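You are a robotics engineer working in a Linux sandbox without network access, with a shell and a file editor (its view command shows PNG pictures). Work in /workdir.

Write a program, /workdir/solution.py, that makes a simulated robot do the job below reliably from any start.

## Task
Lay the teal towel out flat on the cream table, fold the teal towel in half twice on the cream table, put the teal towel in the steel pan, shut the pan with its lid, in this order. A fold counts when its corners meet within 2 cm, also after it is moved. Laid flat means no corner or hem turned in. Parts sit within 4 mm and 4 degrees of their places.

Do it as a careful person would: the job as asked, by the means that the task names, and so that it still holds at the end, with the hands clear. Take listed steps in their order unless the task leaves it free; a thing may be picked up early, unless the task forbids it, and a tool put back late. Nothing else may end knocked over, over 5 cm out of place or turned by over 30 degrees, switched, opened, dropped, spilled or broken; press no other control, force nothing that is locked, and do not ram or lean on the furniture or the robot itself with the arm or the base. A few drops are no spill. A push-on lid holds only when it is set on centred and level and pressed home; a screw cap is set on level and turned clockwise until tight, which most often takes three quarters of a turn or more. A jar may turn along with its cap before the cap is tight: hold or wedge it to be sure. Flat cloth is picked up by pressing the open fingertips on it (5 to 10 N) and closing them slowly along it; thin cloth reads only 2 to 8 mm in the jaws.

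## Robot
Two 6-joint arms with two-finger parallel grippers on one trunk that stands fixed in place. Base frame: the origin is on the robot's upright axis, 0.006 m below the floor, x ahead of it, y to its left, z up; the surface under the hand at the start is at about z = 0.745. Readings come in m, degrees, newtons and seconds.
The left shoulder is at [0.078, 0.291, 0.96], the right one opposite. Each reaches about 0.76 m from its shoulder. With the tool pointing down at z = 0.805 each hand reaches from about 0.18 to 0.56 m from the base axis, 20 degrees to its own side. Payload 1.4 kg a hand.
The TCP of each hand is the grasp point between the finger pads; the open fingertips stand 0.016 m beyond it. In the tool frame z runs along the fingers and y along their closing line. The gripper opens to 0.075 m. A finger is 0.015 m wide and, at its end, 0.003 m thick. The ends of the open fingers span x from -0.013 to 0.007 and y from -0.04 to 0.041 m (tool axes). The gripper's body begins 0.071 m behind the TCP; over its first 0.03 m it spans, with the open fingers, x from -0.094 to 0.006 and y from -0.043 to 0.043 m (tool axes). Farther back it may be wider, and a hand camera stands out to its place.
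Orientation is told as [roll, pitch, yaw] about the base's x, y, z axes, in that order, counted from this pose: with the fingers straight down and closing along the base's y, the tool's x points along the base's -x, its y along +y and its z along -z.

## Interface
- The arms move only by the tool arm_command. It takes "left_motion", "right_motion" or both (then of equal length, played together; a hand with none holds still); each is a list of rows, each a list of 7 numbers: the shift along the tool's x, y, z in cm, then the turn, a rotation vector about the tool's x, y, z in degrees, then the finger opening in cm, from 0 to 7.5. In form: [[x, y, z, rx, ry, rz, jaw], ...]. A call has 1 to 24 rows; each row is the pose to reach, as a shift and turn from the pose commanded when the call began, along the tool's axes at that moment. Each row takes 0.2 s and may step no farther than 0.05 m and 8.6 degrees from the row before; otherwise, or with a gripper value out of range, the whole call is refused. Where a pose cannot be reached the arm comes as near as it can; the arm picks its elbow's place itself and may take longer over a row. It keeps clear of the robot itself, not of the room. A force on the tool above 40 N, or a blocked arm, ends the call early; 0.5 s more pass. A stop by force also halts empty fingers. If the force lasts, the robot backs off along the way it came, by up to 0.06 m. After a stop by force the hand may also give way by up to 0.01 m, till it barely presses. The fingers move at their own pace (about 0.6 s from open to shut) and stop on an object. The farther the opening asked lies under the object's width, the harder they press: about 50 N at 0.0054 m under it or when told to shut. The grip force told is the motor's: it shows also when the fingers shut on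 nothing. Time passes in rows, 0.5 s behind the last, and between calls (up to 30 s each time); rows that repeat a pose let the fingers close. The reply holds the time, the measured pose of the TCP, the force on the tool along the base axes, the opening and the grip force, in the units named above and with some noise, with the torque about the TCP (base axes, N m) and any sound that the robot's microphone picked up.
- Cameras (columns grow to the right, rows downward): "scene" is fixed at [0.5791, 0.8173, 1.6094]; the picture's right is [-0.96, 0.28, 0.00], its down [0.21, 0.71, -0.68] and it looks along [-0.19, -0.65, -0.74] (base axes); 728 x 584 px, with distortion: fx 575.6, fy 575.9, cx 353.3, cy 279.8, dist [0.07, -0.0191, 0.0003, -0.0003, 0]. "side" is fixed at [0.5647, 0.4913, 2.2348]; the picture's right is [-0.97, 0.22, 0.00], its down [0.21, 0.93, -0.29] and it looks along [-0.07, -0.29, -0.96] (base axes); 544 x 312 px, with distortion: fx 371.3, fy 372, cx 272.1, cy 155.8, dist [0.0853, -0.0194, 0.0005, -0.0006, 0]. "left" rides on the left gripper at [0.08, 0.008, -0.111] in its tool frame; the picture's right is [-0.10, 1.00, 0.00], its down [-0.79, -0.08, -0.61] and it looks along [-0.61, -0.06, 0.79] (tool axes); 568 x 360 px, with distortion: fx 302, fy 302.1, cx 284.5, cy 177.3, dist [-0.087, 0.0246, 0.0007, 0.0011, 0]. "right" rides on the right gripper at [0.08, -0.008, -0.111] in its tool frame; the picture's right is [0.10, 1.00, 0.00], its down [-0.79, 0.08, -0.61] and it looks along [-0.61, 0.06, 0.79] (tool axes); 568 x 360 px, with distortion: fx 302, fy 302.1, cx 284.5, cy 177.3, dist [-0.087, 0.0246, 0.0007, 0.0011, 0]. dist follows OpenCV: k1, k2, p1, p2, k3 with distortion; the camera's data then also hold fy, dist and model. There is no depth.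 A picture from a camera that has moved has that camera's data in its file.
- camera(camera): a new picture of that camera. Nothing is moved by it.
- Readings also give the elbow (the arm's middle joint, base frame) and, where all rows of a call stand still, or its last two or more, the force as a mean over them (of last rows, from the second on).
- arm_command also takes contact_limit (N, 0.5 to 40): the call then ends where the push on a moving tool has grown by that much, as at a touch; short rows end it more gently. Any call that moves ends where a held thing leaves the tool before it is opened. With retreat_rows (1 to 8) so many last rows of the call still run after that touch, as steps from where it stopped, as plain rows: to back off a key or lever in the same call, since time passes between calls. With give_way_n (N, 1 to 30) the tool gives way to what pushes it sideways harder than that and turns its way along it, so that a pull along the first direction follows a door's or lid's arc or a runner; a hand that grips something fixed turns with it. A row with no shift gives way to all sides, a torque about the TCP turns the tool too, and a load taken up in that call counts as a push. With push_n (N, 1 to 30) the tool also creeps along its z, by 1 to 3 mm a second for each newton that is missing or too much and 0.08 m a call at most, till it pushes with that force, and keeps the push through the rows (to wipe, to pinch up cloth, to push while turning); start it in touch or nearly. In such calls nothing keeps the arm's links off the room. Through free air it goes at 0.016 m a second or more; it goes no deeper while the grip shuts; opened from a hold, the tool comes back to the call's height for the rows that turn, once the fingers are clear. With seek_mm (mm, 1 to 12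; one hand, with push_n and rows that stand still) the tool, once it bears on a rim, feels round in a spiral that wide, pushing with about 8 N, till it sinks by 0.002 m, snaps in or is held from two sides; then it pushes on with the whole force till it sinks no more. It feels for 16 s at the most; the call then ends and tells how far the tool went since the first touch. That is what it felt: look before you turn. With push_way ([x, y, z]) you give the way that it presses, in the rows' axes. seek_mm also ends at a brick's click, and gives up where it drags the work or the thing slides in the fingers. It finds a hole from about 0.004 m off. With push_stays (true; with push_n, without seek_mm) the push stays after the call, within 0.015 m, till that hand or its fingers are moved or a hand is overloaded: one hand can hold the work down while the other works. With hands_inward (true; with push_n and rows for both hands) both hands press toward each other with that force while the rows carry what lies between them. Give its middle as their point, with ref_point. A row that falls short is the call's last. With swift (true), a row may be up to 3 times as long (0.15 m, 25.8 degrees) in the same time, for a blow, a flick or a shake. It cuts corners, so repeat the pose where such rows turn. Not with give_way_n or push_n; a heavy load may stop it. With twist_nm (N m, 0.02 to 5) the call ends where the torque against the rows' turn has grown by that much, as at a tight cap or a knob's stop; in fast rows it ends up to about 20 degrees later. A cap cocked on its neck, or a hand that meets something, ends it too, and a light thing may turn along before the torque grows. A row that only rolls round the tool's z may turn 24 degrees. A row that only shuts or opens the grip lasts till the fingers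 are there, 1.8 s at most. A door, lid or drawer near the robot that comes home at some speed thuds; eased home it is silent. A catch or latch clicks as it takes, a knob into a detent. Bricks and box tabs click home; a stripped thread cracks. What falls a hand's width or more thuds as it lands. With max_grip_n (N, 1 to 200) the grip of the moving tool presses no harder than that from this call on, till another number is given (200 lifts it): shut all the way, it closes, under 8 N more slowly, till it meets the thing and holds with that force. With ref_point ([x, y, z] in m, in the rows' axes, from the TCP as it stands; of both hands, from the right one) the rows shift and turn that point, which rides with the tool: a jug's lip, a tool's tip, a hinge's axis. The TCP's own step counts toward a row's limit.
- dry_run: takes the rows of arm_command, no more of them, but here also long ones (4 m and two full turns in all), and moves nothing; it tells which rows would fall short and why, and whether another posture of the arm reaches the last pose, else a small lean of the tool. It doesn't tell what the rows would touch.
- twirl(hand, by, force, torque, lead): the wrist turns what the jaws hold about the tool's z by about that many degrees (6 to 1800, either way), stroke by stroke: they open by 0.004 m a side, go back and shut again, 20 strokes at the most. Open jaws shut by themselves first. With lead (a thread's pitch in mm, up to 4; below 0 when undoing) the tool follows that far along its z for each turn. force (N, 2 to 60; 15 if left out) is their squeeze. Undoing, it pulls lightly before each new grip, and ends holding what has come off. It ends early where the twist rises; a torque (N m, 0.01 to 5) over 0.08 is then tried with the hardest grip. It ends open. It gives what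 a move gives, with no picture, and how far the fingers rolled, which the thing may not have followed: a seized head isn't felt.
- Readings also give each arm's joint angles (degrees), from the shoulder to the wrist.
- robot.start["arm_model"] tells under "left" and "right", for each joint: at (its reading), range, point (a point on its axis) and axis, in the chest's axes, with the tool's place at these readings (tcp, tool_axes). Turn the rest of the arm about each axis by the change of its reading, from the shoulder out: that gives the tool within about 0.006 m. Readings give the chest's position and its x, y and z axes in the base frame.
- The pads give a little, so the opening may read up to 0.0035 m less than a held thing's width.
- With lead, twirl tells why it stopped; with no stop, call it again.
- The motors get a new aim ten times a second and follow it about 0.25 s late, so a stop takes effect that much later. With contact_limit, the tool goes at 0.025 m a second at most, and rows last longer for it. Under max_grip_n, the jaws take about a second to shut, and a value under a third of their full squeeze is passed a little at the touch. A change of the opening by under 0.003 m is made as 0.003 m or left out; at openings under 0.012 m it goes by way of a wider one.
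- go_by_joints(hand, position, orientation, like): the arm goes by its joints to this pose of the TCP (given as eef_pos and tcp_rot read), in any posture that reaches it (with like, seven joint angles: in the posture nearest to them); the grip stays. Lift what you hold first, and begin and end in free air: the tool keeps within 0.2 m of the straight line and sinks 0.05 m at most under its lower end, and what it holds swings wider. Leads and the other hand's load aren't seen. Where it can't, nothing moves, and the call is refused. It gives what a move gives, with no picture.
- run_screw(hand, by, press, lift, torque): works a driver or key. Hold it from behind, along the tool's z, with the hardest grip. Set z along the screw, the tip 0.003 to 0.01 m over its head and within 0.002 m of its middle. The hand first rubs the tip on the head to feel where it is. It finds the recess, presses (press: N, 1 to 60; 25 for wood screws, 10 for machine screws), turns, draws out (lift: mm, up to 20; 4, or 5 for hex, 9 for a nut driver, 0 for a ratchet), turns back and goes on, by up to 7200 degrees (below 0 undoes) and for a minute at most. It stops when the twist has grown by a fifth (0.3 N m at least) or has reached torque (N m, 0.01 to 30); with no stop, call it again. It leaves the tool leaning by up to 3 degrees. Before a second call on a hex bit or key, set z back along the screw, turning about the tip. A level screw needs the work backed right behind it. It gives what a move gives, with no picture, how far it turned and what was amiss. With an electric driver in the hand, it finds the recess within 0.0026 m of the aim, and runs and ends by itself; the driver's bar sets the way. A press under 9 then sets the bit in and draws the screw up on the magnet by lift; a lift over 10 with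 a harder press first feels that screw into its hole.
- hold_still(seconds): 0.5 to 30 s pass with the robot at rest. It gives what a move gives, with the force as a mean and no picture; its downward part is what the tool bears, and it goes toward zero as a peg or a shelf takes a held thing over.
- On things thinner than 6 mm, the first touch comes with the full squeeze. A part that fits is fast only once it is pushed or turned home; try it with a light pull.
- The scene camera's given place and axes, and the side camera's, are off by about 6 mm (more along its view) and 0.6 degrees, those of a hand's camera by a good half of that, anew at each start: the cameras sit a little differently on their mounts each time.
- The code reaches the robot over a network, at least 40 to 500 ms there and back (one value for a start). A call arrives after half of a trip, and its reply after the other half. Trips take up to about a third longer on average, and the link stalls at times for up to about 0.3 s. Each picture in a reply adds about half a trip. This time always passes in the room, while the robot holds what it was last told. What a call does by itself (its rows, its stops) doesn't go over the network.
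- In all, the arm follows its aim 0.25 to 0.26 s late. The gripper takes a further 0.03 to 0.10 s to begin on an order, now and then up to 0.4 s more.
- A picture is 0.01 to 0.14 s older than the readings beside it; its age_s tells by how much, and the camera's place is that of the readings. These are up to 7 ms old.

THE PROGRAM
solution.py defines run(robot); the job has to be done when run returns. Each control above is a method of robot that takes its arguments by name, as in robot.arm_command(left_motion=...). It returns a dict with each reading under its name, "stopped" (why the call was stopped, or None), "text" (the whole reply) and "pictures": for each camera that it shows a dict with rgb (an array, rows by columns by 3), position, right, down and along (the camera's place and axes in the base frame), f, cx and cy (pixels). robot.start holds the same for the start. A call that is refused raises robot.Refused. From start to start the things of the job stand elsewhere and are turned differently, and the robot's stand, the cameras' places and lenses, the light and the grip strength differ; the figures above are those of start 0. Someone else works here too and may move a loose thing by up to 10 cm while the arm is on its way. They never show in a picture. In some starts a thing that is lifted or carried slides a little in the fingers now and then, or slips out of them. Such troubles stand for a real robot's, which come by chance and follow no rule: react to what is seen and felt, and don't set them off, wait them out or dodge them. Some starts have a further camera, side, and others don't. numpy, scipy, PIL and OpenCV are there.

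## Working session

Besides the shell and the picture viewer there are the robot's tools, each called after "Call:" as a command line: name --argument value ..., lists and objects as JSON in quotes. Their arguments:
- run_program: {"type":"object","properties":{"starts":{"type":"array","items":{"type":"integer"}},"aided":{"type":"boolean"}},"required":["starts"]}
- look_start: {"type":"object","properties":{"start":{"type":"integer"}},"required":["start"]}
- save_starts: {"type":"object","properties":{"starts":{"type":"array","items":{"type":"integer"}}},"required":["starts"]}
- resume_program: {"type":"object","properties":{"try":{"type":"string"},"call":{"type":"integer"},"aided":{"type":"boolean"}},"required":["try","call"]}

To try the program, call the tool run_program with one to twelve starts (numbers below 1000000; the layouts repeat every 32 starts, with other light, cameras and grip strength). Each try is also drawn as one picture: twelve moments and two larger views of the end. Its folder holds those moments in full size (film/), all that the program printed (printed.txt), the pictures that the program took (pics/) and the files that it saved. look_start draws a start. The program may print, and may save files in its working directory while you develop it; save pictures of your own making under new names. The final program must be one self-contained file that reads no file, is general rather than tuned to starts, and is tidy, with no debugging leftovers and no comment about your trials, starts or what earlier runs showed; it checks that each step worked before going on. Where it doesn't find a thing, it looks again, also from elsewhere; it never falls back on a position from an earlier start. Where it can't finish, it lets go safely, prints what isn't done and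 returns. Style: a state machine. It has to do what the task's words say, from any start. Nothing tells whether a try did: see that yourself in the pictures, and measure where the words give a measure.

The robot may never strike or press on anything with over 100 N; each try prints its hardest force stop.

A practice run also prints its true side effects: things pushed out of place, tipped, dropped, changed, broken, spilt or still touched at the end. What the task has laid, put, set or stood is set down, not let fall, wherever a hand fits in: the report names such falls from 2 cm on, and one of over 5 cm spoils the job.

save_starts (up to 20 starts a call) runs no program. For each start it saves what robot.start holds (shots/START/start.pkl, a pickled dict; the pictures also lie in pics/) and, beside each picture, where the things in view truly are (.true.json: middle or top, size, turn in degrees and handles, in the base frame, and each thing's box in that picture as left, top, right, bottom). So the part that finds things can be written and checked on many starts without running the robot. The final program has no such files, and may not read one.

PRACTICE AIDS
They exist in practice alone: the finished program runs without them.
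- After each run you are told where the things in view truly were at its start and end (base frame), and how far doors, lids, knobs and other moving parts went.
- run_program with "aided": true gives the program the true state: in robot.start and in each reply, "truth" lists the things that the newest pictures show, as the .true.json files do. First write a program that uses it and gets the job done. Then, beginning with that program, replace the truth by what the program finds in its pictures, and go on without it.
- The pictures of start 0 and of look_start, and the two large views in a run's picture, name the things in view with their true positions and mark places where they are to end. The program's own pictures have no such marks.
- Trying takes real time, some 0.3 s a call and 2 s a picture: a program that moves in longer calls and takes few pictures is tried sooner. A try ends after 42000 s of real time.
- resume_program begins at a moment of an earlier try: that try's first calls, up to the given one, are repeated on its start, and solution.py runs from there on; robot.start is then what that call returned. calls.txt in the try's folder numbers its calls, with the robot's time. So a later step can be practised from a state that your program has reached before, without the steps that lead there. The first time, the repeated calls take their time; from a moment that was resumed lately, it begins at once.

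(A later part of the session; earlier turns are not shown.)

```bash
cd /workdir; ls runs | tail -3; wc -l src/*.py; cat src/80_job.py
```

```text
119_start97
119_start98
119_start99
    24 src/00_head.py
   200 src/10_geometry.py
    94 src/20_camera.py
   208 src/30_rigid.py
    63 src/32_table.py
   138 src/35_outline.py
    56 src/37_stack.py
    90 src/40_calibration.py
   241 src/50_body.py
   251 src/60_world.py
   260 src/70_cloth.py
   133 src/72_bundle.py
   292 src/75_lid.py
   585 src/80_job.py
  2635 total


# ---------------------------------------------------------------- the job

class State(Enum):
    CALIBRATE = auto()
    CLEAR_SITE = auto()
    INSPECT = auto()
    GRAB = auto()
    TAKE_TAIL = auto()
    HAND_OVER = auto()
    STRETCH = auto()
    TAKE_FLAP = auto()
    TAKE_HEM = auto()
    LAY_OUT = auto()
    SMOOTH = auto()
    FOLD_ONCE = auto()
    UNFOLD = auto()
    FOLD_AGAIN = auto()
    CHECK_FOLD = auto()
    DRAG_NEAR = auto()
    STOW = auto()
    CHECK_PAN = auto()
    FETCH_LID = auto()
    SHUT_PAN = auto()
    CHECK_LID = auto()
    FREE_LID = auto()
    RECOVER = auto()
    GIVE_UP = auto()
    DONE = auto()


class Job:
    """The state machine. Each state is the method of its name, which gives the next state."""

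    MOST_VISITS, MOST_SECONDS = 120, 7000
    MOST_OFFSET, MOST_SPREAD = 0.0135, 0.0195  # between corners, after the first and after the second fold
    LEAST_HANG, DIAGONAL_HANG = 0.27, 0.445

    def __init__(self, robot):
        self.body = Body(robot)
        self.scene = Scene(self.body)
        self.hands = Hands(self.body, self.scene)
        self.bundle = Bundle(self.body, self.scene, self.hands)
        self.lid = Lid(self.body, self.scene, self.hands)
        self.state = State.CALIBRATE
        self.visits = Counter()
        self.failures = []        # the states that have failed since the last fold, in their order
        self.site = None          # where the towel is worked on
        self.shape = None         # the towel as it was last inspected
        self.folds = 0            # how many folds it should have
        self.holder = None        # the hand that has held it longer
        self.hang = 0.0           # how far it hung from that hand
        self.tails = 0            # how many lowest corners were taken since it was picked up
        self.hems = []            # the long sides by which it has been laid out: 1 the far one, -1 the near one
        self.end = -1             # at which end the four corners were brought together: 1 the left one, -1 the right one
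        self.laid = None          # the place of the twice folded towel; its x axis points to the side with the hems
        self.covered = {}         # where each hand saw its lower corners before the others were laid on them
        self.missed = []          # where the towel was last tried to be picked up
        self.smoothed = self.stowed = False

    def run(self):
        while self.state is not State.DONE:
            self.visits[self.state] += 1
            if self.visits[self.state] > self.MOST_VISITS or self.body.readings["t"] > self.MOST_SECONDS + 1000 * self.stowed:
                self.state = State.GIVE_UP
            try:
                self.state = getattr(self, self.state.name.lower())()
            except (StepFailed, ValueError, IndexError, cv2.error) as failure:  # the latter: nothing to measure in a picture
                print(f"{self.state.name}: {failure}")
                self.failures.append(self.state)
                self.state = State.RECOVER

    # ---- helpers

    def both(self, *steps, aside=0.0):
        """Ways for both hands from steps of (x on the site, height, span between the hands), no farther than they reach."""
        def places(x, height, span):
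            pair = {hand: self.site.to_base([x, aside + SIDE[hand] * span / 2, height]) for hand in HANDS}
            too_far = x > -0.1 and any(length(pair[hand] - SHOULDER[hand]) > 0.71 for hand in HANDS)
            return places(x - 0.01, height, span) if too_far else pair

        return {hand: np.array([places(*step)[hand] for step in steps]) for hand in HANDS}

    def pointing(self, degrees):
        """Yaws that make held corners point outward, by that angle from straight ahead."""
        return {hand: self.site.yaw + SIDE[hand] * degrees * DEG + self.hands.corner_yaw[hand] for hand in HANDS}

    def outline(self, pictures, height, whole=False):
        return Outline(pictures, self.scene.table_z + height, self.site.p, 0.65, whole)

    def side_view(self, hand, stack):
        """The same layers as seen from low down beyond their end, where the lowest one shows; None if they can't be."""
        picture = self.scene.low_view(hand, stack.corner, stack.out)
        with suppress(StepFailed):
            return picture and Stack(picture, self.scene.table_z + 0.003, stack.corner, stack.out, stack.side)

    def pair(self, hand, corner, out, side, radius=0.05):
        """The outer of two corners that the first fold has brought together, and how far inward of it the other is."""
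        above = Stack(self.scene.close_view(hand, corner), self.scene.table_z + 0.008, corner, out, side, radius)
        corner, offset, low = above.corner, np.ptp(above.corners(0.024, CLOTH / 2) @ side), self.side_view(hand, above)
        dbg_pair(above.corner, out, side, offset, low and low.notch())
        if low:
            corner, offset = corner + side * ((low.corner - corner) @ side) / 2, max(offset, low.notch())
        return corner, offset

    def corner_spread(self, shape):
        """How far apart the four corners of the twice folded towel are, as most of three looks from above show."""
        corner, out, stacks = shape.corners[1, self.end], self.end * shape.along, []
        self.laid = level_pose(corner - TOWEL_HALF / 2 @ [shape.across, out], self.scene.table_z, shape.yaw)
        hand, tilt = self.scene.nearer_hand(corner), 0.0 if self.in_pan() else 0.15
        for slant in (tilt * out - 0.12 * shape.across, -0.05 * out, tilt * out + 0.1 * shape.across):
            stacks.append(Stack(self.scene.close_view(hand, corner, slant), self.scene.table_z + 0.014, corner, out, shape.across))
        gap = np.median([spread(np.vstack([stack.corners(0.045, 0.01), *self.covered.get(hand, [])])) for stack in stacks])
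        low = None if self.in_pan() else self.side_view(HANDS[self.end < 0], stacks[-1])
        dbg("stacks", [mm(spread(stack.corners(0.045, 0.01))) for stack in stacks], [mm(stack.notch()) for stack in stacks], [mm(length(stack.slant) / 10) for stack in stacks])
        dbg_stack(gap, shape, self.end, stacks[-1].notch(), low and low.notch(), 0)
        self.covered = {}
        return max(gap, (low or stacks[-1]).notch())

    def in_pan(self):
        return outside(self.scene.places["pan"], OUTER_HALF, self.laid.p[:2]) < 0

    def pinch_hem(self, hem):
        """Pinch both corners of a long side."""
        self.hems.append(hem)
        for hand in HANDS:
            out = unit(hem * self.shape.across + SIDE[hand] * self.shape.along)
            self.hands.pinch_tip(hand, self.shape.corners[hem, SIDE[hand]], out)

    def begin_anew(self):
        self.folds, self.hems = 0, []
        return State.INSPECT

    def hanging_length(self, hand):
        """How far the towel hangs down from a hand, as the other hand sees it; the scene camera adds depth."""
        body, tip, other = self.body, self.body.tip(hand), OTHER[hand]
        body.travel({other: np.r_[bearing(tip - SHOULDER[other]), WATCHING]}, JAW_OPEN)
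        body.wait(1.0)
        pictures, grid = [body.look(name) for name in ("scene", other)], plan_grid(tip, 0, 0.12, 0.008)
        depth = (grid - tip[:2]) @ unit((tip - pictures[1].camera.p)[:2])
        for drop in np.arange(0.52, 0.15, -0.005):
            afar, close = (sample(p.towel, p.project(at_height(grid, tip[2] - drop))) > 0 for p in pictures)
            if np.sum(close & (afar & (depth < 0.06) | (np.abs(depth + 0.03) < 0.01))) >= 4:
                dbg("hang", mm(drop), mm(tip - true_corners()[true_corners()[:, 2].argmin()]))
                return max(drop, self.LEAST_HANG)
        return self.LEAST_HANG

    # ---- states: getting ready

    def calibrate(self):
        for hand in HANDS:
            self.body.draw_in(hand)
        self.scene.calibrate()
        return State.CLEAR_SITE

    def clear_site(self):
        """Choose where to work, and move the lid aside if it is in the way."""
        scene = self.scene
        picture = scene.overview((scene.places["lid"].p + scene.places["pan"].p) / 2)
        self.site = choose_site(scene.table, scene.places["pan"])
        move = self.lid.plan_parking(self.site, self.outline(scene.showing_towel([picture]), 0.025, whole=True))
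        if move is None:
            return State.INSPECT
        self.lid.shift(move)
        return State.CLEAR_SITE

    def inspect(self):
        """See how the towel lies, and decide from that what comes next."""
        scene, site = self.scene, self.site
        pictures = [scene.overview(site.p)]
        if self.folds < 2:
            views = [scene.view(hand, site.to_base([-0.03, SIDE[hand] * 0.14, 0]), 0.4) for hand in HANDS]
            pictures += [line_up(view, pictures[0], site.p + UP * CLOTH * (0.6 + self.folds)) for view in views]
        else:
            pictures += [scene.view("right", self.laid.p, 0.4)]
        pictures = scene.showing_towel(pictures)

        def shape_seen(beside=None):
            return Shape(scene.survey(pictures, CLOTH / 2 * 2 ** self.folds, site.p, beside), site.yaw)

        self.shape = shape = shape_seen(scene.places["pan"] if self.folds or self.hems else None)
        dbg_shape(shape)
        self.folds = next((folds for folds in range(self.folds, 0, -1) if shape.is_neat(folds)), 0)
        if self.folds == 2:
            return State.CHECK_FOLD
        if self.folds == 1:
            return State.UNFOLD if self.failures.count(State.FOLD_AGAIN) > 1 else State.FOLD_AGAIN
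        if length(choose_site(scene.table, scene.places["pan"]).p - site.p) > 0.025:
            return State.CLEAR_SITE
        if abs(shape.yaw - site.yaw) < 20 * DEG:
            if not self.smoothed and shape.outline.area > 0.112 and min(shape.widths) < 0.285:
                return State.SMOOTH
            if shape.is_neat(0):
                return State.FOLD_ONCE
        if abs(shape.yaw - site.yaw) < 45 * DEG and shape.open_hem(self.hems):
            return State.TAKE_HEM
        self.shape = shape_seen()
        return State.GRAB

    # ---- states: spreading the towel

    def grab(self):
        """Pinch the heap where it sticks out and a hand gets at it easily; failing that, anywhere."""
        outline, hands = self.shape.outline, self.hands
        tips = [outline.tip(heading(angle)) for angle in np.arange(0, 360, 30) * DEG]
        inner = [(spot, None) for spot in outline.cells[::len(outline.cells) // 40 + 1] if outline.angle_at(spot, 0.025) > 6]

        def cost(option):
            hand, (spot, out) = option
            crowding = max(0.0, 0.06 - abs(outside(self.scene.places["pan"], OUTER_HALF, spot)))
            overhang = max(0.0, outside(self.scene.table, TABLE_HALF, spot) + 0.02)
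            return (0.1 * outline.angle_at(spot) + (out is None) + abs(length(spot - SHOULDER[hand][:2]) - 0.36)
                    + 5 * (crowding + overhang + max(0.0, 0.26 - spot[0]))
                    + 0.6 * sum(length(spot - tried) < 0.05 for tried in self.missed))

        for hand, (spot, out) in sorted(itertools.product(HANDS, tips + inner), key=cost):
            if hands.gets_at(hand, spot if out is None else spot - 0.04 * out):
                self.missed.append(spot)
                self.body.travel({OTHER[hand]: rest_posture(OTHER[hand], 10 * DEG)})
                if out is None:
                    hands.pinch_spot(hand, spot)
                else:
                    hands.pinch_tip(hand, spot, out)
                self.holder, self.tails, self.missed, self.hems = hand, 0, [], []
                return State.TAKE_TAIL
        raise StepFailed("the towel is out of reach")

    def take_tail(self):
        """Let the towel hang, trail its lowest corner out on the table, and pinch that with the other hand."""
        body, hands, site, hand, other = self.body, self.hands, self.site, self.holder, OTHER[self.holder]
        homeward = np.clip(-SIDE[hand] * site.p[1] - 0.03, 0, 0.12)
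        start, end = site.to_base([[-0.04, SIDE[hand] * (y + homeward), 0] for y in (-0.17, 0.2)])[:, :2]
        start = self.scene.handy_spot(start, {hand: 0.6, other: 0.46})
        for _ in range(3):
            end = self.scene.handy_spot(start + 0.37 * unit(end - start), {hand: 0.58}, clear_of=())
        way = unit(end - start)
        hands.carry({hand: [body.tip(hand) + UP * 0.05] + [at_height(start + 0.13 * way, site.p[2] + z) for z in (0.36, 0.57)]},
                    0.5, self.pointing(135))
        self.hang = self.hanging_length(hand)
        body.travel({other: rest_posture(other, 15 * DEG)})
        travel = np.linspace(0, length(end - start), 4)
        heights = np.sqrt(np.maximum((self.hang + np.array([0.04, -0.03, -0.035, -0.035])) ** 2 - travel ** 2, 0.12 ** 2))
        path = np.column_stack([start + travel[:, None] * way, site.p[2] + heights])
        hands.carry({hand: np.vstack([path, at_height(end, site.p[2] + min(heights[-1], 0.19))])}, 0.6)

        def tail():
            return self.outline([self.scene.view(other, start + 0.08 * way, 0.33)], CLOTH, whole=True).tip(-way)

        self.tails += 1
        if self.hang > self.DIAGONAL_HANG or self.tails > 1:
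            tip, out = tail()
            if length(tip - end) > 0.27 and hands.gets_at(other, tip - 0.05 * out):
                hands.pinch_lone_tip(other, tip, out)
                return State.STRETCH
        hands.carry({hand: [at_height(end + 0.02 * way, site.p[2] + 0.035)]})
        hands.let_go({hand: UP * 0.12})
        body.travel({hand: rest_posture(hand, 15 * DEG)}, JAW_OPEN)
        tip, out = tail()
        self.holder = other if hands.gets_at(other, tip - 0.07 * out) else hand
        if self.holder == hand:
            body.travel({other: rest_posture(other, 15 * DEG)})
        hands.pinch_lone_tip(self.holder, tip, out)
        return State.TAKE_TAIL

    def hand_over(self):
        """Go on with the corner just taken, and give up the older grip."""
        old, new = self.holder, OTHER[self.holder]
        side = SIDE[old]
        self.hands.carry({new: self.site.to_base([[-0.04, -side * 0.05, 0.36]]),
                          old: self.site.to_base([[-0.04, side * 0.15, 0.36 - 0.4 * self.hang]])}, yaws=self.pointing(135))
        self.hands.let_go({old: self.site.axes @ [0, side * 0.09, 0.03]})
        self.body.travel({old: rest_posture(old, 10 * DEG)}, JAW_OPEN)
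        self.holder = new
        return State.TAKE_TAIL

    def stretch(self):
        """Pull the towel taut between the hands: the span tells whether they hold opposite corners."""
        self.hands.carry(self.both((-0.06, 0.28, 0.3), (-0.11, 0.3, 0.36)), yaws=self.pointing(110))
< truncated lines 299-322 >
...(outs[hand], tips[hand], 0.08)
                if np.all(length(outline.cut_off - corner) > 0.012):
                    tips[hand] = corner

        def contrast(hand):
            way = unit(ends[OTHER[hand]] - SIDE[hand] * 0.03 * along - tips[hand])
            return sum(hem_contrast(p, site.p[2] + 1.5 * CLOTH, tips[hand] + 0.14 * way, tips[hand] + 0.24 * way) for p in pictures)

        hand = max(HANDS, key=contrast)
        dbg("contrast", np.array([contrast(h) for h in HANDS], float))
        self.hands.let_go({hand: site.axes @ [0, SIDE[hand] * 0.03, 0.1]})
        self.hands.pinch_tip(hand, tips[hand], outs[hand])
        self.hems = [-1]
        return State.LAY_OUT

    def take_hem(self):
        self.pinch_hem(self.shape.open_hem(self.hems))
        return State.LAY_OUT

    def lay_out(self):
        """Let the towel hang from a long side, draw it out over the table, and smooth the held corners."""
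        hands, hem = self.hands, self.hems[-1]
        hands.carry(self.both((0, 0.2, 0.31), (0.03 - 0.14 * hem, 0.34, 0.33)), 0.6, self.pointing(90 - 45 * hem))
        span = hands.tighten(0.47)
        dbg("span", span)
        if not 0.33 < span < 0.43:
            raise StepFailed("the hands don't hold a long side")
        steps = ((-0.21, 0.3), (-0.2, 0.26), (-0.12, 0.23), (-0.02, 0.185), (0.075, 0.1), (0.15, 0.02))
        hands.carry(self.both(*[(0.035 + x * hem, height, span) for x, height in steps]), 0.5)
        hands.put_down({hand: (self.site.axes @ [hem * 0.03, SIDE[hand] * 0.025, 0])[:2] for hand in HANDS})
        self.smoothed = False
        return State.INSPECT

    def smooth(self):
        """Draw the corners of one long side outward, which takes the last ridges out."""
        shape, self.smoothed = self.shape, True
        spots = {side: {hand: shape.corners[side, SIDE[hand]] - 0.022 * (side * shape.across + SIDE[hand] * shape.along) for hand in HANDS}
                 for side in (1, -1)}
        lies_near = self.site.from_base(at_height(shape.centre, 0))[0] < 0.01
        side = 1 if lies_near and all(itertools.starmap(self.hands.gets_at, spots[1].items())) else -1
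        self.hands.smooth(spots[side], {hand: 0.035 * side * shape.across + 0.012 * SIDE[hand] * shape.along for hand in HANDS})
        return State.INSPECT

    # ---- states: folding

    def fold_once(self):
        """Lift the towel by the middles of its short sides, so that it hangs doubled, and draw it down on the table."""
        body, hands, site, corners = self.body, self.hands, self.site, self.shape.corners
        for hand in HANDS:
            hands.pinch_middle(hand, corners[-1, SIDE[hand]], corners[1, SIDE[hand]])
        span = length(body.tip("left") - body.tip("right"))
        room = {name: outside(place, OUTER_HALF, border(site.p, site.yaw, TOWEL_HALF)).min()
                for name, place in self.scene.places.items()}
        aside = -max(0.0, min(0.065 - room["lid"], room["pan"] - 0.012)) if site.p[1] > -0.05 else max(0.0, room["lid"] - 0.01)
        hands.carry(self.both((0.02, 0.12, span), (0.07, 0.2, span), aside=aside), 0.5,
                    {hand: body.yaw(hand) + site.yaw - self.shape.yaw for hand in HANDS})
        span = hands.tighten(0.46)
        # While the hems land, the fingers point ahead; else the upper layer, on the inside of the bend, comes out longer.
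        steps = np.array([(0.14, 0.17, 80), (0.13, 0.14, 80), (0.06, 0.112, 80), (0.01, 0.075, 65), (-0.04, 0.035, 45), (-0.09, 0.02, 28)])
        nearer = np.clip(site.p[0] - 0.415, 0, 0.05)
        hands.carry(self.both(*[(x - nearer, height, span) for x, height, _ in steps], aside=aside), 0.4,
                    tipping=np.outer(steps[:, 2] * DEG, -site.axes[:, 1]))
        body.move({hand: [(None, 0.025), (None, 0.04)] + [(body.aimed_pose(hand).shifted(site.axes @ [x, SIDE[hand] * 0.005, z]), 0.04)
                                                          for x, z in ((-0.008, 0.02), (-0.008, 0.05), (0.02, 0.12))] for hand in HANDS}, 0.4)
        self.folds, self.failures, self.hems = 1, [], []
        return State.INSPECT

    def unfold(self):
        """Pinch the corners of the upper layer alone, to lay the doubled towel out again."""
        self.folds, self.hems = 0, []
        self.pinch_hem(1)
        if max(map(self.body.opening, HANDS)) > Hands.THICK:
            raise StepFailed("the lower layer came along")
        return State.LAY_OUT

    def plan_second_fold(self):
        """The grip, how far it drags the towel so that the hands can work at the other end, and its tilt there."""
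        hands, corners, options = self.hands, self.shape.corners, []
        stower = self.bundle.stower()
        for hand, lean in itertools.product(HANDS, (0, 6, -6, 12, 20)):
            grip = EndGrip(hand, int(SIDE[hand]), lean * DEG)
            out = unit(corners[1, grip.end] - corners[1, -grip.end])
            inward = grip.end * leftward(out)
            if hands.can_take(grip, corners[1, grip.end] + inward * grip.FROM_CORNER, out):
                for drag in np.arange(0.03, 0.36, 0.01):
                    corner = corners[1, -grip.end] + out * drag
                    crease = corner + out * TOWEL_HALF[1] + np.outer(np.linspace(0, TOWEL_HALF[0], 8), inward)
                    room = min(outside(place, OUTER_HALF, crease).min() for place in self.scene.places.values())
                    cost = 1.5 * abs(lean) + 600 * max(0.0, 0.012 - room) + 10 * drag
                    options += [(cost + (tilt + 40) ** 2 / 35 + 12 * (taker != stower), grip, out, inward, corner, tilt, taker)
                                for tilt in range(-40, -9, 5) for taker in (stower, hand)]
        for _, grip, out, inward, corner, tilt, taker in sorted(options, key=lambda option: option[0]):
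            place = level_pose(corner + TOWEL_HALF / 2 @ [inward, out] + 0.015 * unit(corner - SHOULDER[taker][:2]), self.scene.table_z, bearing(-inward))
            if (hands.can_lay(grip, corner + inward * grip.FROM_CORNER - 0.005 * out, 0.024, bearing(out), tilt)
                    and any(self.bundle.grips(taker, -grip.end, place))):
                return grip, out, corner, tilt
        raise StepFailed("the towel lies out of reach for the second fold")

    def fold_again(self):
        """Lay one end of the doubled towel on the other."""
        body, scene, hands, corners = self.body, self.scene, self.hands, self.shape.corners
        grip, out, target, tilt = self.plan_second_fold()
        hand, other, inward, angle = grip.hand, OTHER[grip.hand], grip.end * leftward(out), bearing(out)
        corner, upper_offset = self.pair(hand, corners[1, grip.end], out, -inward)
        if upper_offset > self.MOST_OFFSET:
            return State.UNFOLD
        hands.take_end(grip, corner, out)
        dbg_held(hand, out)
        start, top = body.tip(hand)[:2], target + inward * grip.FROM_CORNER + out * 0.3
        hands.carry_end(grip, [(start, 0.025, angle, grip.TILT), (start + out * 0.04, 0.02, angle, grip.TILT),
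                               (0.7 * start + 0.3 * top + out * 0.03, 0.11, angle, 20), (top, 0.21, angle, 0)], 0.5)
        target, lower_offset = self.pair(other, target, -out, -inward, 0.11)
        body.travel({other: rest_posture(other, 10 * DEG)})

        def descent(*steps):
            goal = grip.letting_go(target + inward * (lower_offset - upper_offset) / 2, out, body.opening(hand))
            return [(goal + out * way, height, angle, share * tilt) for way, height, share in steps]

        hands.carry_end(grip, [(top, 0.21, angle, 0), *descent((0.128, 0.14, 0.6), (0.055, 0.075, 1))], 0.4)
        # The last of the way goes by this hand's own camera, which errs as its fingers do.
        before = target
        with suppress(StepFailed):
            seen = self.outline([scene.without_walls(body.look(hand))], 1.6 * CLOTH).corner(-out - inward, target, 0.035)
            target = seen if length(seen - target) < 0.018 else target
        dbg("fold2", hand, round(grip.lean / DEG), tilt, mm(target), "shift", mm([(target - before) @ -out, (target - before) @ -inward]), "open", body.opening(hand))
        hands.carry_end(grip, descent((0.048, 0.07, 1), (0.013, 0.04, 1), (0, 0.024, 1)), 0.4)
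        dbg_held(hand, out)
        both_layers = body.opening(hand) > 0.0031
        hands.release(hand, -out, ((0, 0.01), (0, 0.01), (0.02, 0.014), (0.025, 0.08)), 0.03)
        if not both_layers:
            return self.begin_anew()
        self.folds, self.failures, self.end = 2, [], -grip.end
        self.covered = {name: [seen, seen + inward * lower_offset] for name, seen in ((other, before), (hand, target))}
        self.laid = level_pose(target + TOWEL_HALF / 2 @ [inward, out], scene.table_z, bearing(-inward))
        return State.INSPECT

    def check_fold(self):
        return State.STOW if self.corner_spread(self.shape) < self.MOST_SPREAD else self.begin_anew()

    # ---- states: the pan

    def drag_near(self):
        """Draw the folded towel to where the hand that can reach the pan gets at it."""
        grip, goal = self.bundle.plan_drag(self.end, self.laid)
        dbg("drag", grip, mm(goal.p - self.laid.p), round(goal.yaw / DEG))
        self.bundle.drag(grip, self.laid, goal)
        self.laid = goal
        return State.INSPECT

    def stow(self):
        """Carry the folded towel by its open corner, and lay it down along the pan."""
        bundle = self.bundle
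        self.scene.find("pan")
        plan = bundle.plan(bundle.grips(bundle.stower(), self.end, self.laid))
        if plan is None:
            return State.DRAG_NEAR
        grip, goal, poses = plan
        dbg("stow", grip, mm(goal.p), round(goal.yaw / DEG), round(bundle.landing(grip, goal)[0]))
        place = bundle.take(grip, self.laid)
        if self.body.opening(grip.hand) < bundle.FULL:
            bundle.let_go(grip)
            raise StepFailed("the fingers didn't get hold of all layers")
        self.folds = 0
        bundle.lift(grip, place, poses[0])
        if self.scene.has_moved("pan"):
            plan = bundle.plan([grip])
            if plan is None:
                raise StepFailed("the pan has been moved")
            _, goal, poses = plan
        bundle.lay(grip, poses)
        dbg_end("off", grip, goal)
        self.laid, self.folds = goal, 2
        return State.CHECK_PAN

    def check_pan(self):
        """All of the towel has to lie inside the pan, still folded."""
        scene = self.scene
        pan = scene.find("pan")
        pictures = [scene.without_walls(scene.view("right", pan.p + self.laid.axes[:, 0] * x, 0.42)) for x in (-0.05, 0.06)]
        shape = Shape(self.outline(pictures, 2 * CLOTH), self.laid.yaw)
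        dbg_shape(shape)
        dbg("inpan", mm(self.laid.from_base(at_height(shape.centre, 0))[:2] * [1, self.end]), round(wrap(shape.yaw - self.laid.yaw) / DEG) * self.end, len(shape.outline.cut_off))
        if not shape.is_neat(2):
            self.bundle.squeeze = 24
        elif outside(pan, OUTER_HALF, shape.outline.cells).max() < 0 and self.corner_spread(shape) < self.MOST_SPREAD:
            return State.FETCH_LID
        return self.begin_anew()

    def fetch_lid(self):
        """Bring the lid to where one hand can take it to the pan with ease."""
        self.stowed = True
        self.scene.find("lid")
        direct = self.lid.plan_to_pan()
        relay = None if direct and direct.cost < 0.8 else self.lid.plan_relay(direct)
        if relay:
            self.lid.shift(relay)
            return State.FETCH_LID
        if direct is None:
            raise StepFailed("the lid is out of reach")
        return State.SHUT_PAN

    def shut_pan(self):
        self.body.travel({"left": rest_posture("left", 30 * DEG)})
        self.scene.find("pan")
        move = self.lid.plan_to_pan()
        if move is None:
            return State.FETCH_LID
        self.lid.shut(move)
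        return State.CHECK_LID

    def check_lid(self):
        """The lid was felt to sink home; see that it has stayed there, and take the hands clear."""
        knob = self.lid.knob_over_pan()
        dbg_final()
        if knob is not None and length((knob - self.scene.places["pan"].p)[:2]) > 0.025:
            return State.FREE_LID
        for hand in HANDS:
            self.body.draw_in(hand)
        return State.DONE

    def free_lid(self):
        """If the lid has come to lie on the pan without being seated, take it back to the table."""
        knob = None if self.lid.lies_on_table() else self.lid.knob_over_pan()
        if knob is not None:
            pan = self.scene.places["pan"].p
            self.lid.take_off(knob, pan + 0.39 * unit(at_height([0.4, 0.1] - pan[:2], 0)))
        return State.FETCH_LID

    # ---- states: when something went wrong

    def recover(self):
        """Put down what is held, draw the arms in, and go on from what has been done so far."""
        self.free_hands()
        if self.scene.table is None:
            return State.CALIBRATE
        if self.stowed:
            return State.FREE_LID
        failed = self.failures[-1]
        if self.failures.count(failed) % 3 == 0:
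            self.begin_anew()
        if self.folds == 0:
            return State.CLEAR_SITE
        return State.CHECK_PAN if self.folds == 2 and self.in_pan() else State.INSPECT

    def give_up(self):
        self.free_hands()
        steps = ("lay the towel out flat and fold it", "fold it again", "put it in the pan", "shut the pan")
        print("Not done: " + "; ".join(steps[self.folds + self.stowed:]))
        return State.DONE

    def free_hands(self):
        """First the empty hands, so that they are out of the way of the others."""
        body = self.body
        holding = [hand for hand in HANDS if body.holds(hand)]
        self.withdraw([hand for hand in HANDS if hand not in holding])
        with suppress(StepFailed):
            if holding and body.opening(holding[0]) > Lid.KNOB_WIDTHS[0]:
                self.lid.put_back(holding[0])
            elif holding:
                self.put_back(holding)
        self.withdraw(holding)

    def raised(self, hand, height):
        """The place of the fingertips, if they rise to at least that height."""
        tip = self.body.tip(hand)
        return at_height(tip, max(tip[2], self.scene.table_z + height))

    def withdraw(self, hands):
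        for hand in hands:
            with suppress(StepFailed):
                self.hands.let_go({hand: self.raised(hand, 0.16) - self.body.tip(hand)})
        for hand in hands:
            self.body.draw_in(hand)

    def put_back(self, holding):
        """Lay the towel down on the site."""
        ways = self.both(*(((0, 0.45, -0.2), (0, 0.03, 0.26)) if len(holding) == 1 else
                           ((-0.02, 0.3, 0.24), (0.02, 0.03, 0.24))))
        self.hands.carry({hand: np.vstack([self.raised(hand, 0.1), ways[hand]]) for hand in holding}, 0.5)


def run(robot):
    Job(robot).run()
```

```bash
cd /workdir; cat src/35_outline.py src/37_stack.py; cat dev/var.py; cat dev/job.py
```

```text
# ---------------------------------------------------------------- finding the towel

CLOTH = 0.005


class Outline:
    """Where the towel covers a level plane, as some pictures show it."""

    CELL = 0.002

    def __init__(self, pictures, z, centre, reach, whole=False, beside=None):
        """With whole, only the largest patch counts. With beside, the pan's place, what its walls mirror is left out."""
        self.grid = plan_grid(centre, 0, reach, self.CELL)
        teal = np.zeros(self.grid.shape[:2], bool)
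        bare = surely_bare = teal if beside is None else outside(beside, OUTER_HALF, self.grid) < 0
        for picture in pictures:
            pixels = picture.project(at_height(self.grid, z))
            covered = sample(picture.towel, pixels) > 0.5
            free = ~covered & (sample(cv2.dilate(picture.hidden, disc(4)), pixels, 1.0) == 0)
            teal, bare = teal | covered, bare | free
            surely_bare = surely_bare | free & (sample(picture.tealness, pixels) < 0.2)
        teal &= ~surely_bare
        bare &= ~teal
        labels, _ = ndimage.label(cv2.dilate(teal.astype(np.uint8), disc(3)))
        sizes = np.bincount(labels[teal], minlength=labels.max() + 1)
        self.mask = teal & (sizes[labels] >= max(60, sizes.max() * whole))
        self.cells = self.grid[self.mask]
        self.rim = self.grid[self.mask & ndimage.binary_dilation(bare & ~ndimage.binary_fill_holes(self.mask))]
        self.cut_off = self.grid[self.mask & ndimage.binary_dilation(~teal & ~bare, iterations=2)]
        self.area = len(self.cells) * self.CELL ** 2
        if len(self.rim) < 10:
            raise StepFailed("the towel wasn't seen")

    def around(self, point, radius):
        return self.cells[length(self.cells - point[:2]) < radius]

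    def corner(self, out, near=None, radius=0.06):
        """The point that sticks out farthest that way."""
        cells = self.cells if near is None else self.around(near, radius)
        if len(cells) < 40:
            raise StepFailed("the towel isn't where it was expected")
        reach = cells @ unit(out)
        return cells[reach > reach.max() - 0.003].mean(axis=0) + 0.002 * unit(out)

    def square_corner(self, out, near):
        """The point of a right angle that just holds both edges, a few centimetres from the corner."""
        tip = self.corner(out, near)
        band = self.around(tip, 0.08) - tip
        band = band[np.abs(band @ out + 0.03) < 0.01]
        return tip + sum(normal * np.percentile(band @ normal, 99) / 2 for normal in (out + leftward(out), out - leftward(out)))

    def tip(self, out, near=None, radius=0.07):
        """A corner, and the way in which it points."""
        for _ in range(2):
            near, radius = self.corner(out, near, radius), 0.045
            out = unit(near - self.around(near, radius).mean(axis=0))
        return near, out

    def angle_at(self, corner, radius=0.04):
        return 2 * len(self.around(corner, radius)) * (self.CELL / radius) ** 2

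    def edge(self, out, near):
        """Where the towel ends, going that way through a point."""
        aside, ahead = ((self.cells - near) @ np.column_stack([leftward(out), out])).T
        ahead = ahead[(np.abs(aside) < 0.01) & (np.abs(ahead) < 0.06)]
        if len(ahead) < 20:
            raise StepFailed("the towel isn't where it was expected")
        return near + out * np.sort(ahead)[-5]


class Shape:
    """An outline taken as a rectangle. Its corners go by (1 far or -1 near, 1 left or -1 right)."""

    def __init__(self, outline, yaw):
        self.outline = outline
        centre, size, angle = cv2.minAreaRect((1000 * outline.cells).astype(np.float32))
        self.centre, self.size = np.array(centre) / 1000, np.sort(size) / 1000
        self.yaw = yaw + wrap((angle + 90 * (size[0] > size[1])) * DEG - yaw, np.pi)
        self.across, self.along = heading(self.yaw), leftward(heading(self.yaw))
        self.corners = {(i, j): outline.corner(i * self.across + j * self.along)
                        for i, j in ((1, 1), (-1, 1), (-1, -1), (1, -1))}
        self.angles = {key: outline.angle_at(corner) for key, corner in self.corners.items()}
        ring = np.array(list(self.corners.values()))
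        following = np.roll(ring, -1, axis=0)
        self.widths, self.lengths = length(following - ring).reshape(2, 2).T
        self.raggedness = np.percentile(segment_distance(outline.rim[:, None], ring, following).min(axis=1), 99)

    def is_neat(self, folds):
        """Whether this is the towel lying flat, after so many folds. Only the far corners are then its own."""
        widths, lengths, area, bluntness, raggedness = (
            ((0.278, 0.32), (0.425, 0.475), 0.124, 122 * DEG, 0.018),
            ((0.105, 0.175), (0.42, 0.49), 0.06, 132 * DEG, 0.03),
            ((0.124, 0.167), (0.19, 0.243), 0.028, 140 * DEG, 0.0175))[folds]
        own = [angle for (side, _), angle in self.angles.items() if side == 1 or not folds]
        return (widths[0] < min(self.widths) and self.size[0] < widths[1] and self.outline.area > area
                and lengths[0] < min(self.lengths) and self.size[1] < lengths[1]
                and max(own) < bluntness and self.raggedness < raggedness)

    def open_hem(self, tried):
        """The long side (1 far, -1 near) that lies best spread out, with both its corners free; None if neither.

        A side counts as worse for each time that it has been tried.
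        """
        blunt = (58 if self.outline.area > 0.12 else 36) * DEG

        def flaw(side):
            span = length(self.corners[side, 1] - self.corners[side, -1])
            return max(abs(span - 0.44) / 0.05, *(abs(self.angles[side, j] - 92 * DEG) / blunt for j in (1, -1)))

        sides = [side for side in (-1, 1) if flaw(side) < 1 and tried.count(side) < 2 and self.outline.area > 0.085]
        return min(sides, key=lambda side: flaw(side) + 0.6 * tried.count(side), default=None)


def line_up(picture, fixed, centre):
    """Shift a hand camera's place until its picture shows the towel where that of the fixed camera does."""
    cell, most = 0.003, 8
    grid = at_height(plan_grid(centre, 0, 0.4, cell), centre[2])
    seen, known = (np.float32(np.where(sample(p.towel, p.project(grid)) > 0.5, 1, -1.0 * (sample(p.hidden, p.project(grid), 1.0) == 0)))
                   for p in (picture, fixed))
    shifts = plan_grid((0, 0), 0, most + 0.1, 1).reshape(-1, 2).round()
    scores = cv2.matchTemplate(known, seen[most:-most, most:-most], cv2.TM_CCORR).ravel() - 30 * length(shifts)
    picture.camera = picture.camera.shifted(at_height(cell * shifts[scores.argmax()], 0))
    return picture


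def hem_contrast(picture, z, start, end):
    """How clearly a hem that lies on other cloth shows, roughly along this line."""
    cloth = np.where(cv2.erode(picture.towel, disc(2)) > 0, picture.grey, np.float32(np.nan))
    share, across = np.linspace(0, 1, 50)[:, None, None], leftward(unit(end - start))
    best = 0.0
    for slant in np.arange(-0.03, 0.031, 0.002):
        aside = np.arange(-0.04, 0.04, 0.001)[:, None] + slant * (share - 0.5)
        strip = sample(cloth, picture.project(at_height(start + share * (end - start) + aside * across, z)), np.nan)
        dips = np.nan_to_num(np.clip(strip[:, :-6] + strip[:, 6:] - 2 * strip[:, 3:-3], -0.25, 0.25))
        best = max(best, dips.mean(axis=0).max())
    return best


# ---------------------------------------------------------------- measuring a fold

def spread(points):
    """The largest distance between any two points."""
    return length(points[:, None] - points).max()


class Stack:
    """Layers that end in a corner, which points between the ways out and side, as one picture shows them."""

    CELL, MARGIN, CLEAR_STEP = 0.001, 0.025, 0.06

    def __init__(self, picture, z, near, out, side, radius=0.05):
        inward = np.arange(-self.MARGIN, 0.075, self.CELL)
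        self.out, self.side = out, side
        self.corner = Outline([picture], z, near, radius + 0.07).corner(out + side, near, radius)
        self.grid = self.corner - inward[:, None, None] * side - inward[None, :, None] * out
        pixels = picture.project(at_height(self.grid, z))
        self.cloth, self.grey = sample(picture.towel, pixels) > 0.5, sample(picture.grey, pixels)
        self.cells = self.grid[ndimage.binary_erosion(self.cloth)]
        self.slant = (picture.camera.p[:2] - self.corner) / (picture.camera.p[2] - z)
        if len(self.cells) < 1000:
            raise StepFailed("the towel isn't where it was expected")

    def sticking_out(self, *shares):
        """The outermost corners, seen along ways between side (share 0) and out (share 1)."""
        return self.cells[[np.argmax(self.cells @ (share * self.out + (1 - share) * self.side)) for share in shares]]

    def notch(self):
        """How far to the side other layers stand out beyond the one that shows farthest out."""
        return np.ptp(self.sticking_out(0.15, 0.8) @ self.side)

    def top_corner(self, reach):
        """Where the top layer's two edges meet, no farther in than that; each shows as a step up from its own shadow."""
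        score = (self.last_edges(self.cloth, self.grey) + 0.02) * (self.last_edges(self.cloth.T, self.grey.T).T + 0.02)
        score /= 1 + (length(self.grid - self.corner) / 0.03) ** 2
        count = round((self.MARGIN + reach) / self.CELL)
        return self.grid[np.unravel_index(score[:count, :count].argmax(), (count, count))]

    def corners(self, reach, rise):
        """The outermost corners, and that of the top layer, which lies higher than they by the rise."""
        return np.vstack([self.top_corner(reach) + rise * self.slant, self.sticking_out(0.25, 0.5, 0.75)])

    def last_edges(self, cloth, grey):
        """For each cell, how clearly an edge runs down its column from there, with no other edge farther in."""
        step = np.roll(grey, -2, axis=1) - np.roll(grey, 1, axis=1)
        step -= np.maximum(ndimage.median_filter(step, (3, 13)), 0)
        step = np.where(np.roll(cloth, 3, axis=1), step / self.CLEAR_STEP, 1.0)
        step = np.clip(np.where(cloth, step, 0), -1.5, 1.5)
        lines = np.max([np.mean([np.roll(step, (-down, -round(slant * down)), axis=(0, 1)) for down in range(2, 24)], axis=0)
                        for slant in np.arange(-0.3, 0.31, 0.075)], axis=0)
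        lines = np.interp(lines, (0.2, 0.7, 1.5), (0, 0.8, 1))
        lines[:, 72:] = 0
        return lines * (1 - np.max([np.roll(lines, -shift, axis=1) for shift in range(7, 28)], axis=0))
MAX_T=1700
def after(job,name,nxt):
    global MAX_T
    if name=='fold_once' and ROBOT.t<1500: MAX_T=max(MAX_T,ROBOT.t+450)
    if nxt is State.FETCH_LID and not job.stowed and ROBOT.t<1600: MAX_T=max(MAX_T,ROBOT.t+300)
    if nxt is State.GRAB and ROBOT.t>1350: MAX_T=0
    return nxt

# ======== job harness
import io as _io
JOB=None
def dbg(*a): print('    ',ROBOT.n,*[np.round(x,4).tolist() if isinstance(x,(np.ndarray,float)) else x for x in a])
def mm(v): return np.round(np.asarray(v,float)*1000).astype(int).tolist()
def true_corners(): return np.array(TRUTH['towel']['own_corners']) if 'towel' in TRUTH else np.zeros((4,3))
def truth_line():
    if 'towel' not in TRUTH: return ''
    c=true_corners()-UP*JOB.scene.table_z;d=length(c[:,None,:2]-c[None,:,:2])
    if d.max()<.08: JOB.z4=c[:,2];k=np.argsort(c[:,2]);return f"GAP {d.max()*1000:.0f} {mm(c[k]-np.r_[c[:,:2].mean(0),0])} at {mm(c[:,:2].mean(0))}"
    if max(d[1,2],d[0,3])<.06: return f"gaps {mm((c[1]-c[2])*np.sign(c[1,2]-c[2,2]))} {mm((c[0]-c[3])*np.sign(c[0,2]-c[3,2]))} at {mm(c[[1,0]])}"
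    return f"open {TRUTH['towel']['lies_open']} {mm(c)}"
def err(name,place):
    if name not in TRUTH: return f"{name} {mm(place.p)} {place.yaw/DEG:.1f}"
    T=TRUTH[name];c=np.array(T.get('centre') or T['top']);h={'lid':.02,'pan':.03,'table':0}[name]
    return f"{name} err {mm(place.to_base([0,0,h])-c)} {wrap(place.yaw/DEG-T['yaw']-90*(name=='table'),180):.1f}"
def dbg_lid(tag,place,share,guess): dbg(tag,err('lid',place),f"tilt {np.arccos(min(1,place.axes[2,2]))/DEG:.1f}/{TRUTH.get('lid',{}).get('tilt')} share {share:.2f} z {mm(place.p[2]-JOB.scene.table_z)} guess",err('lid',guess))
def dbg_shape(s): dbg('shape',mm(s.centre),f'yaw {s.yaw/DEG:.0f} area {s.outline.area:.3f}','size',mm(s.size),'w',mm(s.widths),'l',mm(s.lengths),'ang',[round(a/DEG) for a in s.angles.values()],'rag',mm(s.raggedness),'|',truth_line())
def dbg_end(tag,grip,place):
    o=f"o{JOB.body.opening(grip.hand)*1000:.1f}"
    if 'towel' not in TRUTH: return dbg(tag,o)
    ROBOT.camera(camera=grip.hand);c=place.from_base(true_corners())*[1,grip.end,1];c=c[np.argsort(c[:,2])];d=c-np.r_[c[:,:2].mean(0),0]
    dbg(tag,o,f"GAP {spread(d[:,:2])*1000:.0f}",mm(d),*([mm(place.from_base(np.array(TRUTH['towel']['corners']))*[1,grip.end,1]),mm(TRUTH['towel']['top_z']-place.p[2])] if tag=='off' else []))
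def dbg_final():
    if 'lid' in TRUTH: L,P=TRUTH['lid'],TRUTH['pan'];dbg('LID',mm(np.array(L['centre'])-P['centre']),wrap(L['yaw']-P['yaw'],180),'tilt',L['tilt'],truth_line())
class _P(_pk.Pickler):
    def persistent_id(s,o):
        if o is ROBOT: return 'ROBOT'
        if isinstance(o,type) and globals().get(o.__name__) is o and o.__module__==Job.__module__: return o.__name__
class _U(_pk.Unpickler):
    def persistent_load(s,k): return globals()[k]
def snapshot(job):
    import zlib
    for p in job.body.lenses.values(): p.rgb=p.hidden=None
    f=_io.BytesIO();o=job.shape and job.shape.outline
    if o: keep=o.grid,o.mask;o.grid=o.mask=None
    _P(f).dump(job)
    if o: o.grid,o.mask=keep
    with open('snaps.pkl','ab') as g: _pk.dump((ROBOT.n,zlib.compress(f.getvalue())),g)
def _wrap(name):
    fn=getattr(Job,name)
    def go(self):
        if name in globals().get('STOP_AT',()) or ROBOT.t>globals().get('MAX_T',1500): print(ROBOT.n,'stop at',name);snapshot(self);return State.DONE
        snapshot(self);print(ROBOT.n,f't{ROBOT.t:.0f}',name.upper(),[round(self.body.opening(h)*1000,1) for h in HANDS if self.body.jaw[h]<.002] or '')
        try: nxt=fn(self)
        except StepFailed as e:
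            print('   FAILED at',ROBOT.n,' < '.join(f'{f.name}:{f.lineno}' for f in _tb.extract_tb(e.__traceback__)[:0:-1]));raise
        if 'after' in globals(): nxt=after(self,name,nxt)
        if name=='calibrate': dbg(*[err(n,p) for n,p in self.scene.places.items()],err('table',self.scene.table))
        if name=='clear_site': dbg('site',mm(self.site.p[:2]),round(self.site.yaw/DEG),'lid gap',mm(outside(self.site,TOWEL_HALF,border(self.scene.places['lid'].p,self.scene.places['lid'].yaw,OUTER_HALF)).min()))
        if name in('grab','take_tail','take_flap','take_hem','unfold') and 'towel' in TRUTH:
            ROBOT.camera(camera='scene');dbg('held',*[(h[0],int(length(true_corners()-self.body.tip(h)).argmin()),mm(length(true_corners()-self.body.tip(h)).min())) for h in HANDS if self.body.holds(h)])
        return nxt
    setattr(Job,name,go)
_loc=Scene.locate
def _locate(self,name,pictures):
    old=self.places[name];ok=_loc(self,name,pictures);share=refine_place(pictures,name,self.places[name],(2,))[1];moved=length(old.p-self.places[name].p)
    if self.table is None: return ok
    if not ok or share<.7 or moved>.008 or pictures[0].name!='scene': dbg('locate',pictures[0].name,ok,f'{share:.2f} moved',mm(moved),err(name,self.places[name]))
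    return ok
Scene.locate=_locate
@logged
def run(robot):
    global JOB
    for s in State:
        if hasattr(Job,s.name.lower()): _wrap(s.name.lower())
    if 'SNAP' in globals():
        import zlib
        JOB=_U(_io.BytesIO(zlib.decompress(SNAP))).load();JOB.body.wait(.5)
        if 'tweak' in globals(): tweak(JOB)
    else: JOB=Job(robot)
    JOB.run()

def dbg_rel(tag,v,seat):
    if 'lid' not in TRUTH: return dbg(tag,v)
    ROBOT.camera(camera='right');L,P=TRUTH['lid'],TRUTH['pan'];d=np.array(L['centre'])-P['centre']
    dbg(tag,v,f"{mm(d@seat.axes)} {wrap(L['yaw']-P['yaw'],180):.0f} t{L['tilt']}")

def dbg_held(hand,out):
    if 'towel' not in TRUTH: return dbg('held2',JOB.body.opening(hand))
    c=true_corners()-JOB.body.tip(hand);ax=JOB.body.pose(hand).axes;k=np.argsort(length(c))
    if length(c[k[2]])>.1: k=k[:2];JOB.two=k[np.argsort(-c[k]@ax[:,2])]
    dbg('held2',f"o{JOB.body.opening(hand)*1000:.1f}",mm(-c[JOB.two]@ax))


def dbg_pair(corner,out,side,a,low):
    t=''
    if 'towel' in TRUTH:
        c=true_corners();c=c[np.argsort(length(c[:,:2]-corner))[:2]];c=c[np.argsort(c[:,2])][:,:2]-corner;t=mm(np.c_[c@side,c@out])
    dbg('pair',mm(a),low if low is None else mm(low),t)
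def dbg_stack(v,shape,end,notch,low,crease):
    t=''
    if 'towel' in TRUTH:
        c=true_corners();c=c[np.argsort(c[:,2])][:,:2];d=c-c[:2].mean(0);t=f"true {mm(spread(c))} {mm(np.c_[d@shape.across,end*d@shape.along])}"
    dbg('stack',f"{mm(v)}n{mm(notch)}l{'-' if low is None else mm(low)}c{mm(crease)}",t)

def VARIANT(k=1): return round(abs(ROBOT.start['left_eef_pos'][0])*1e4)//k%2
```

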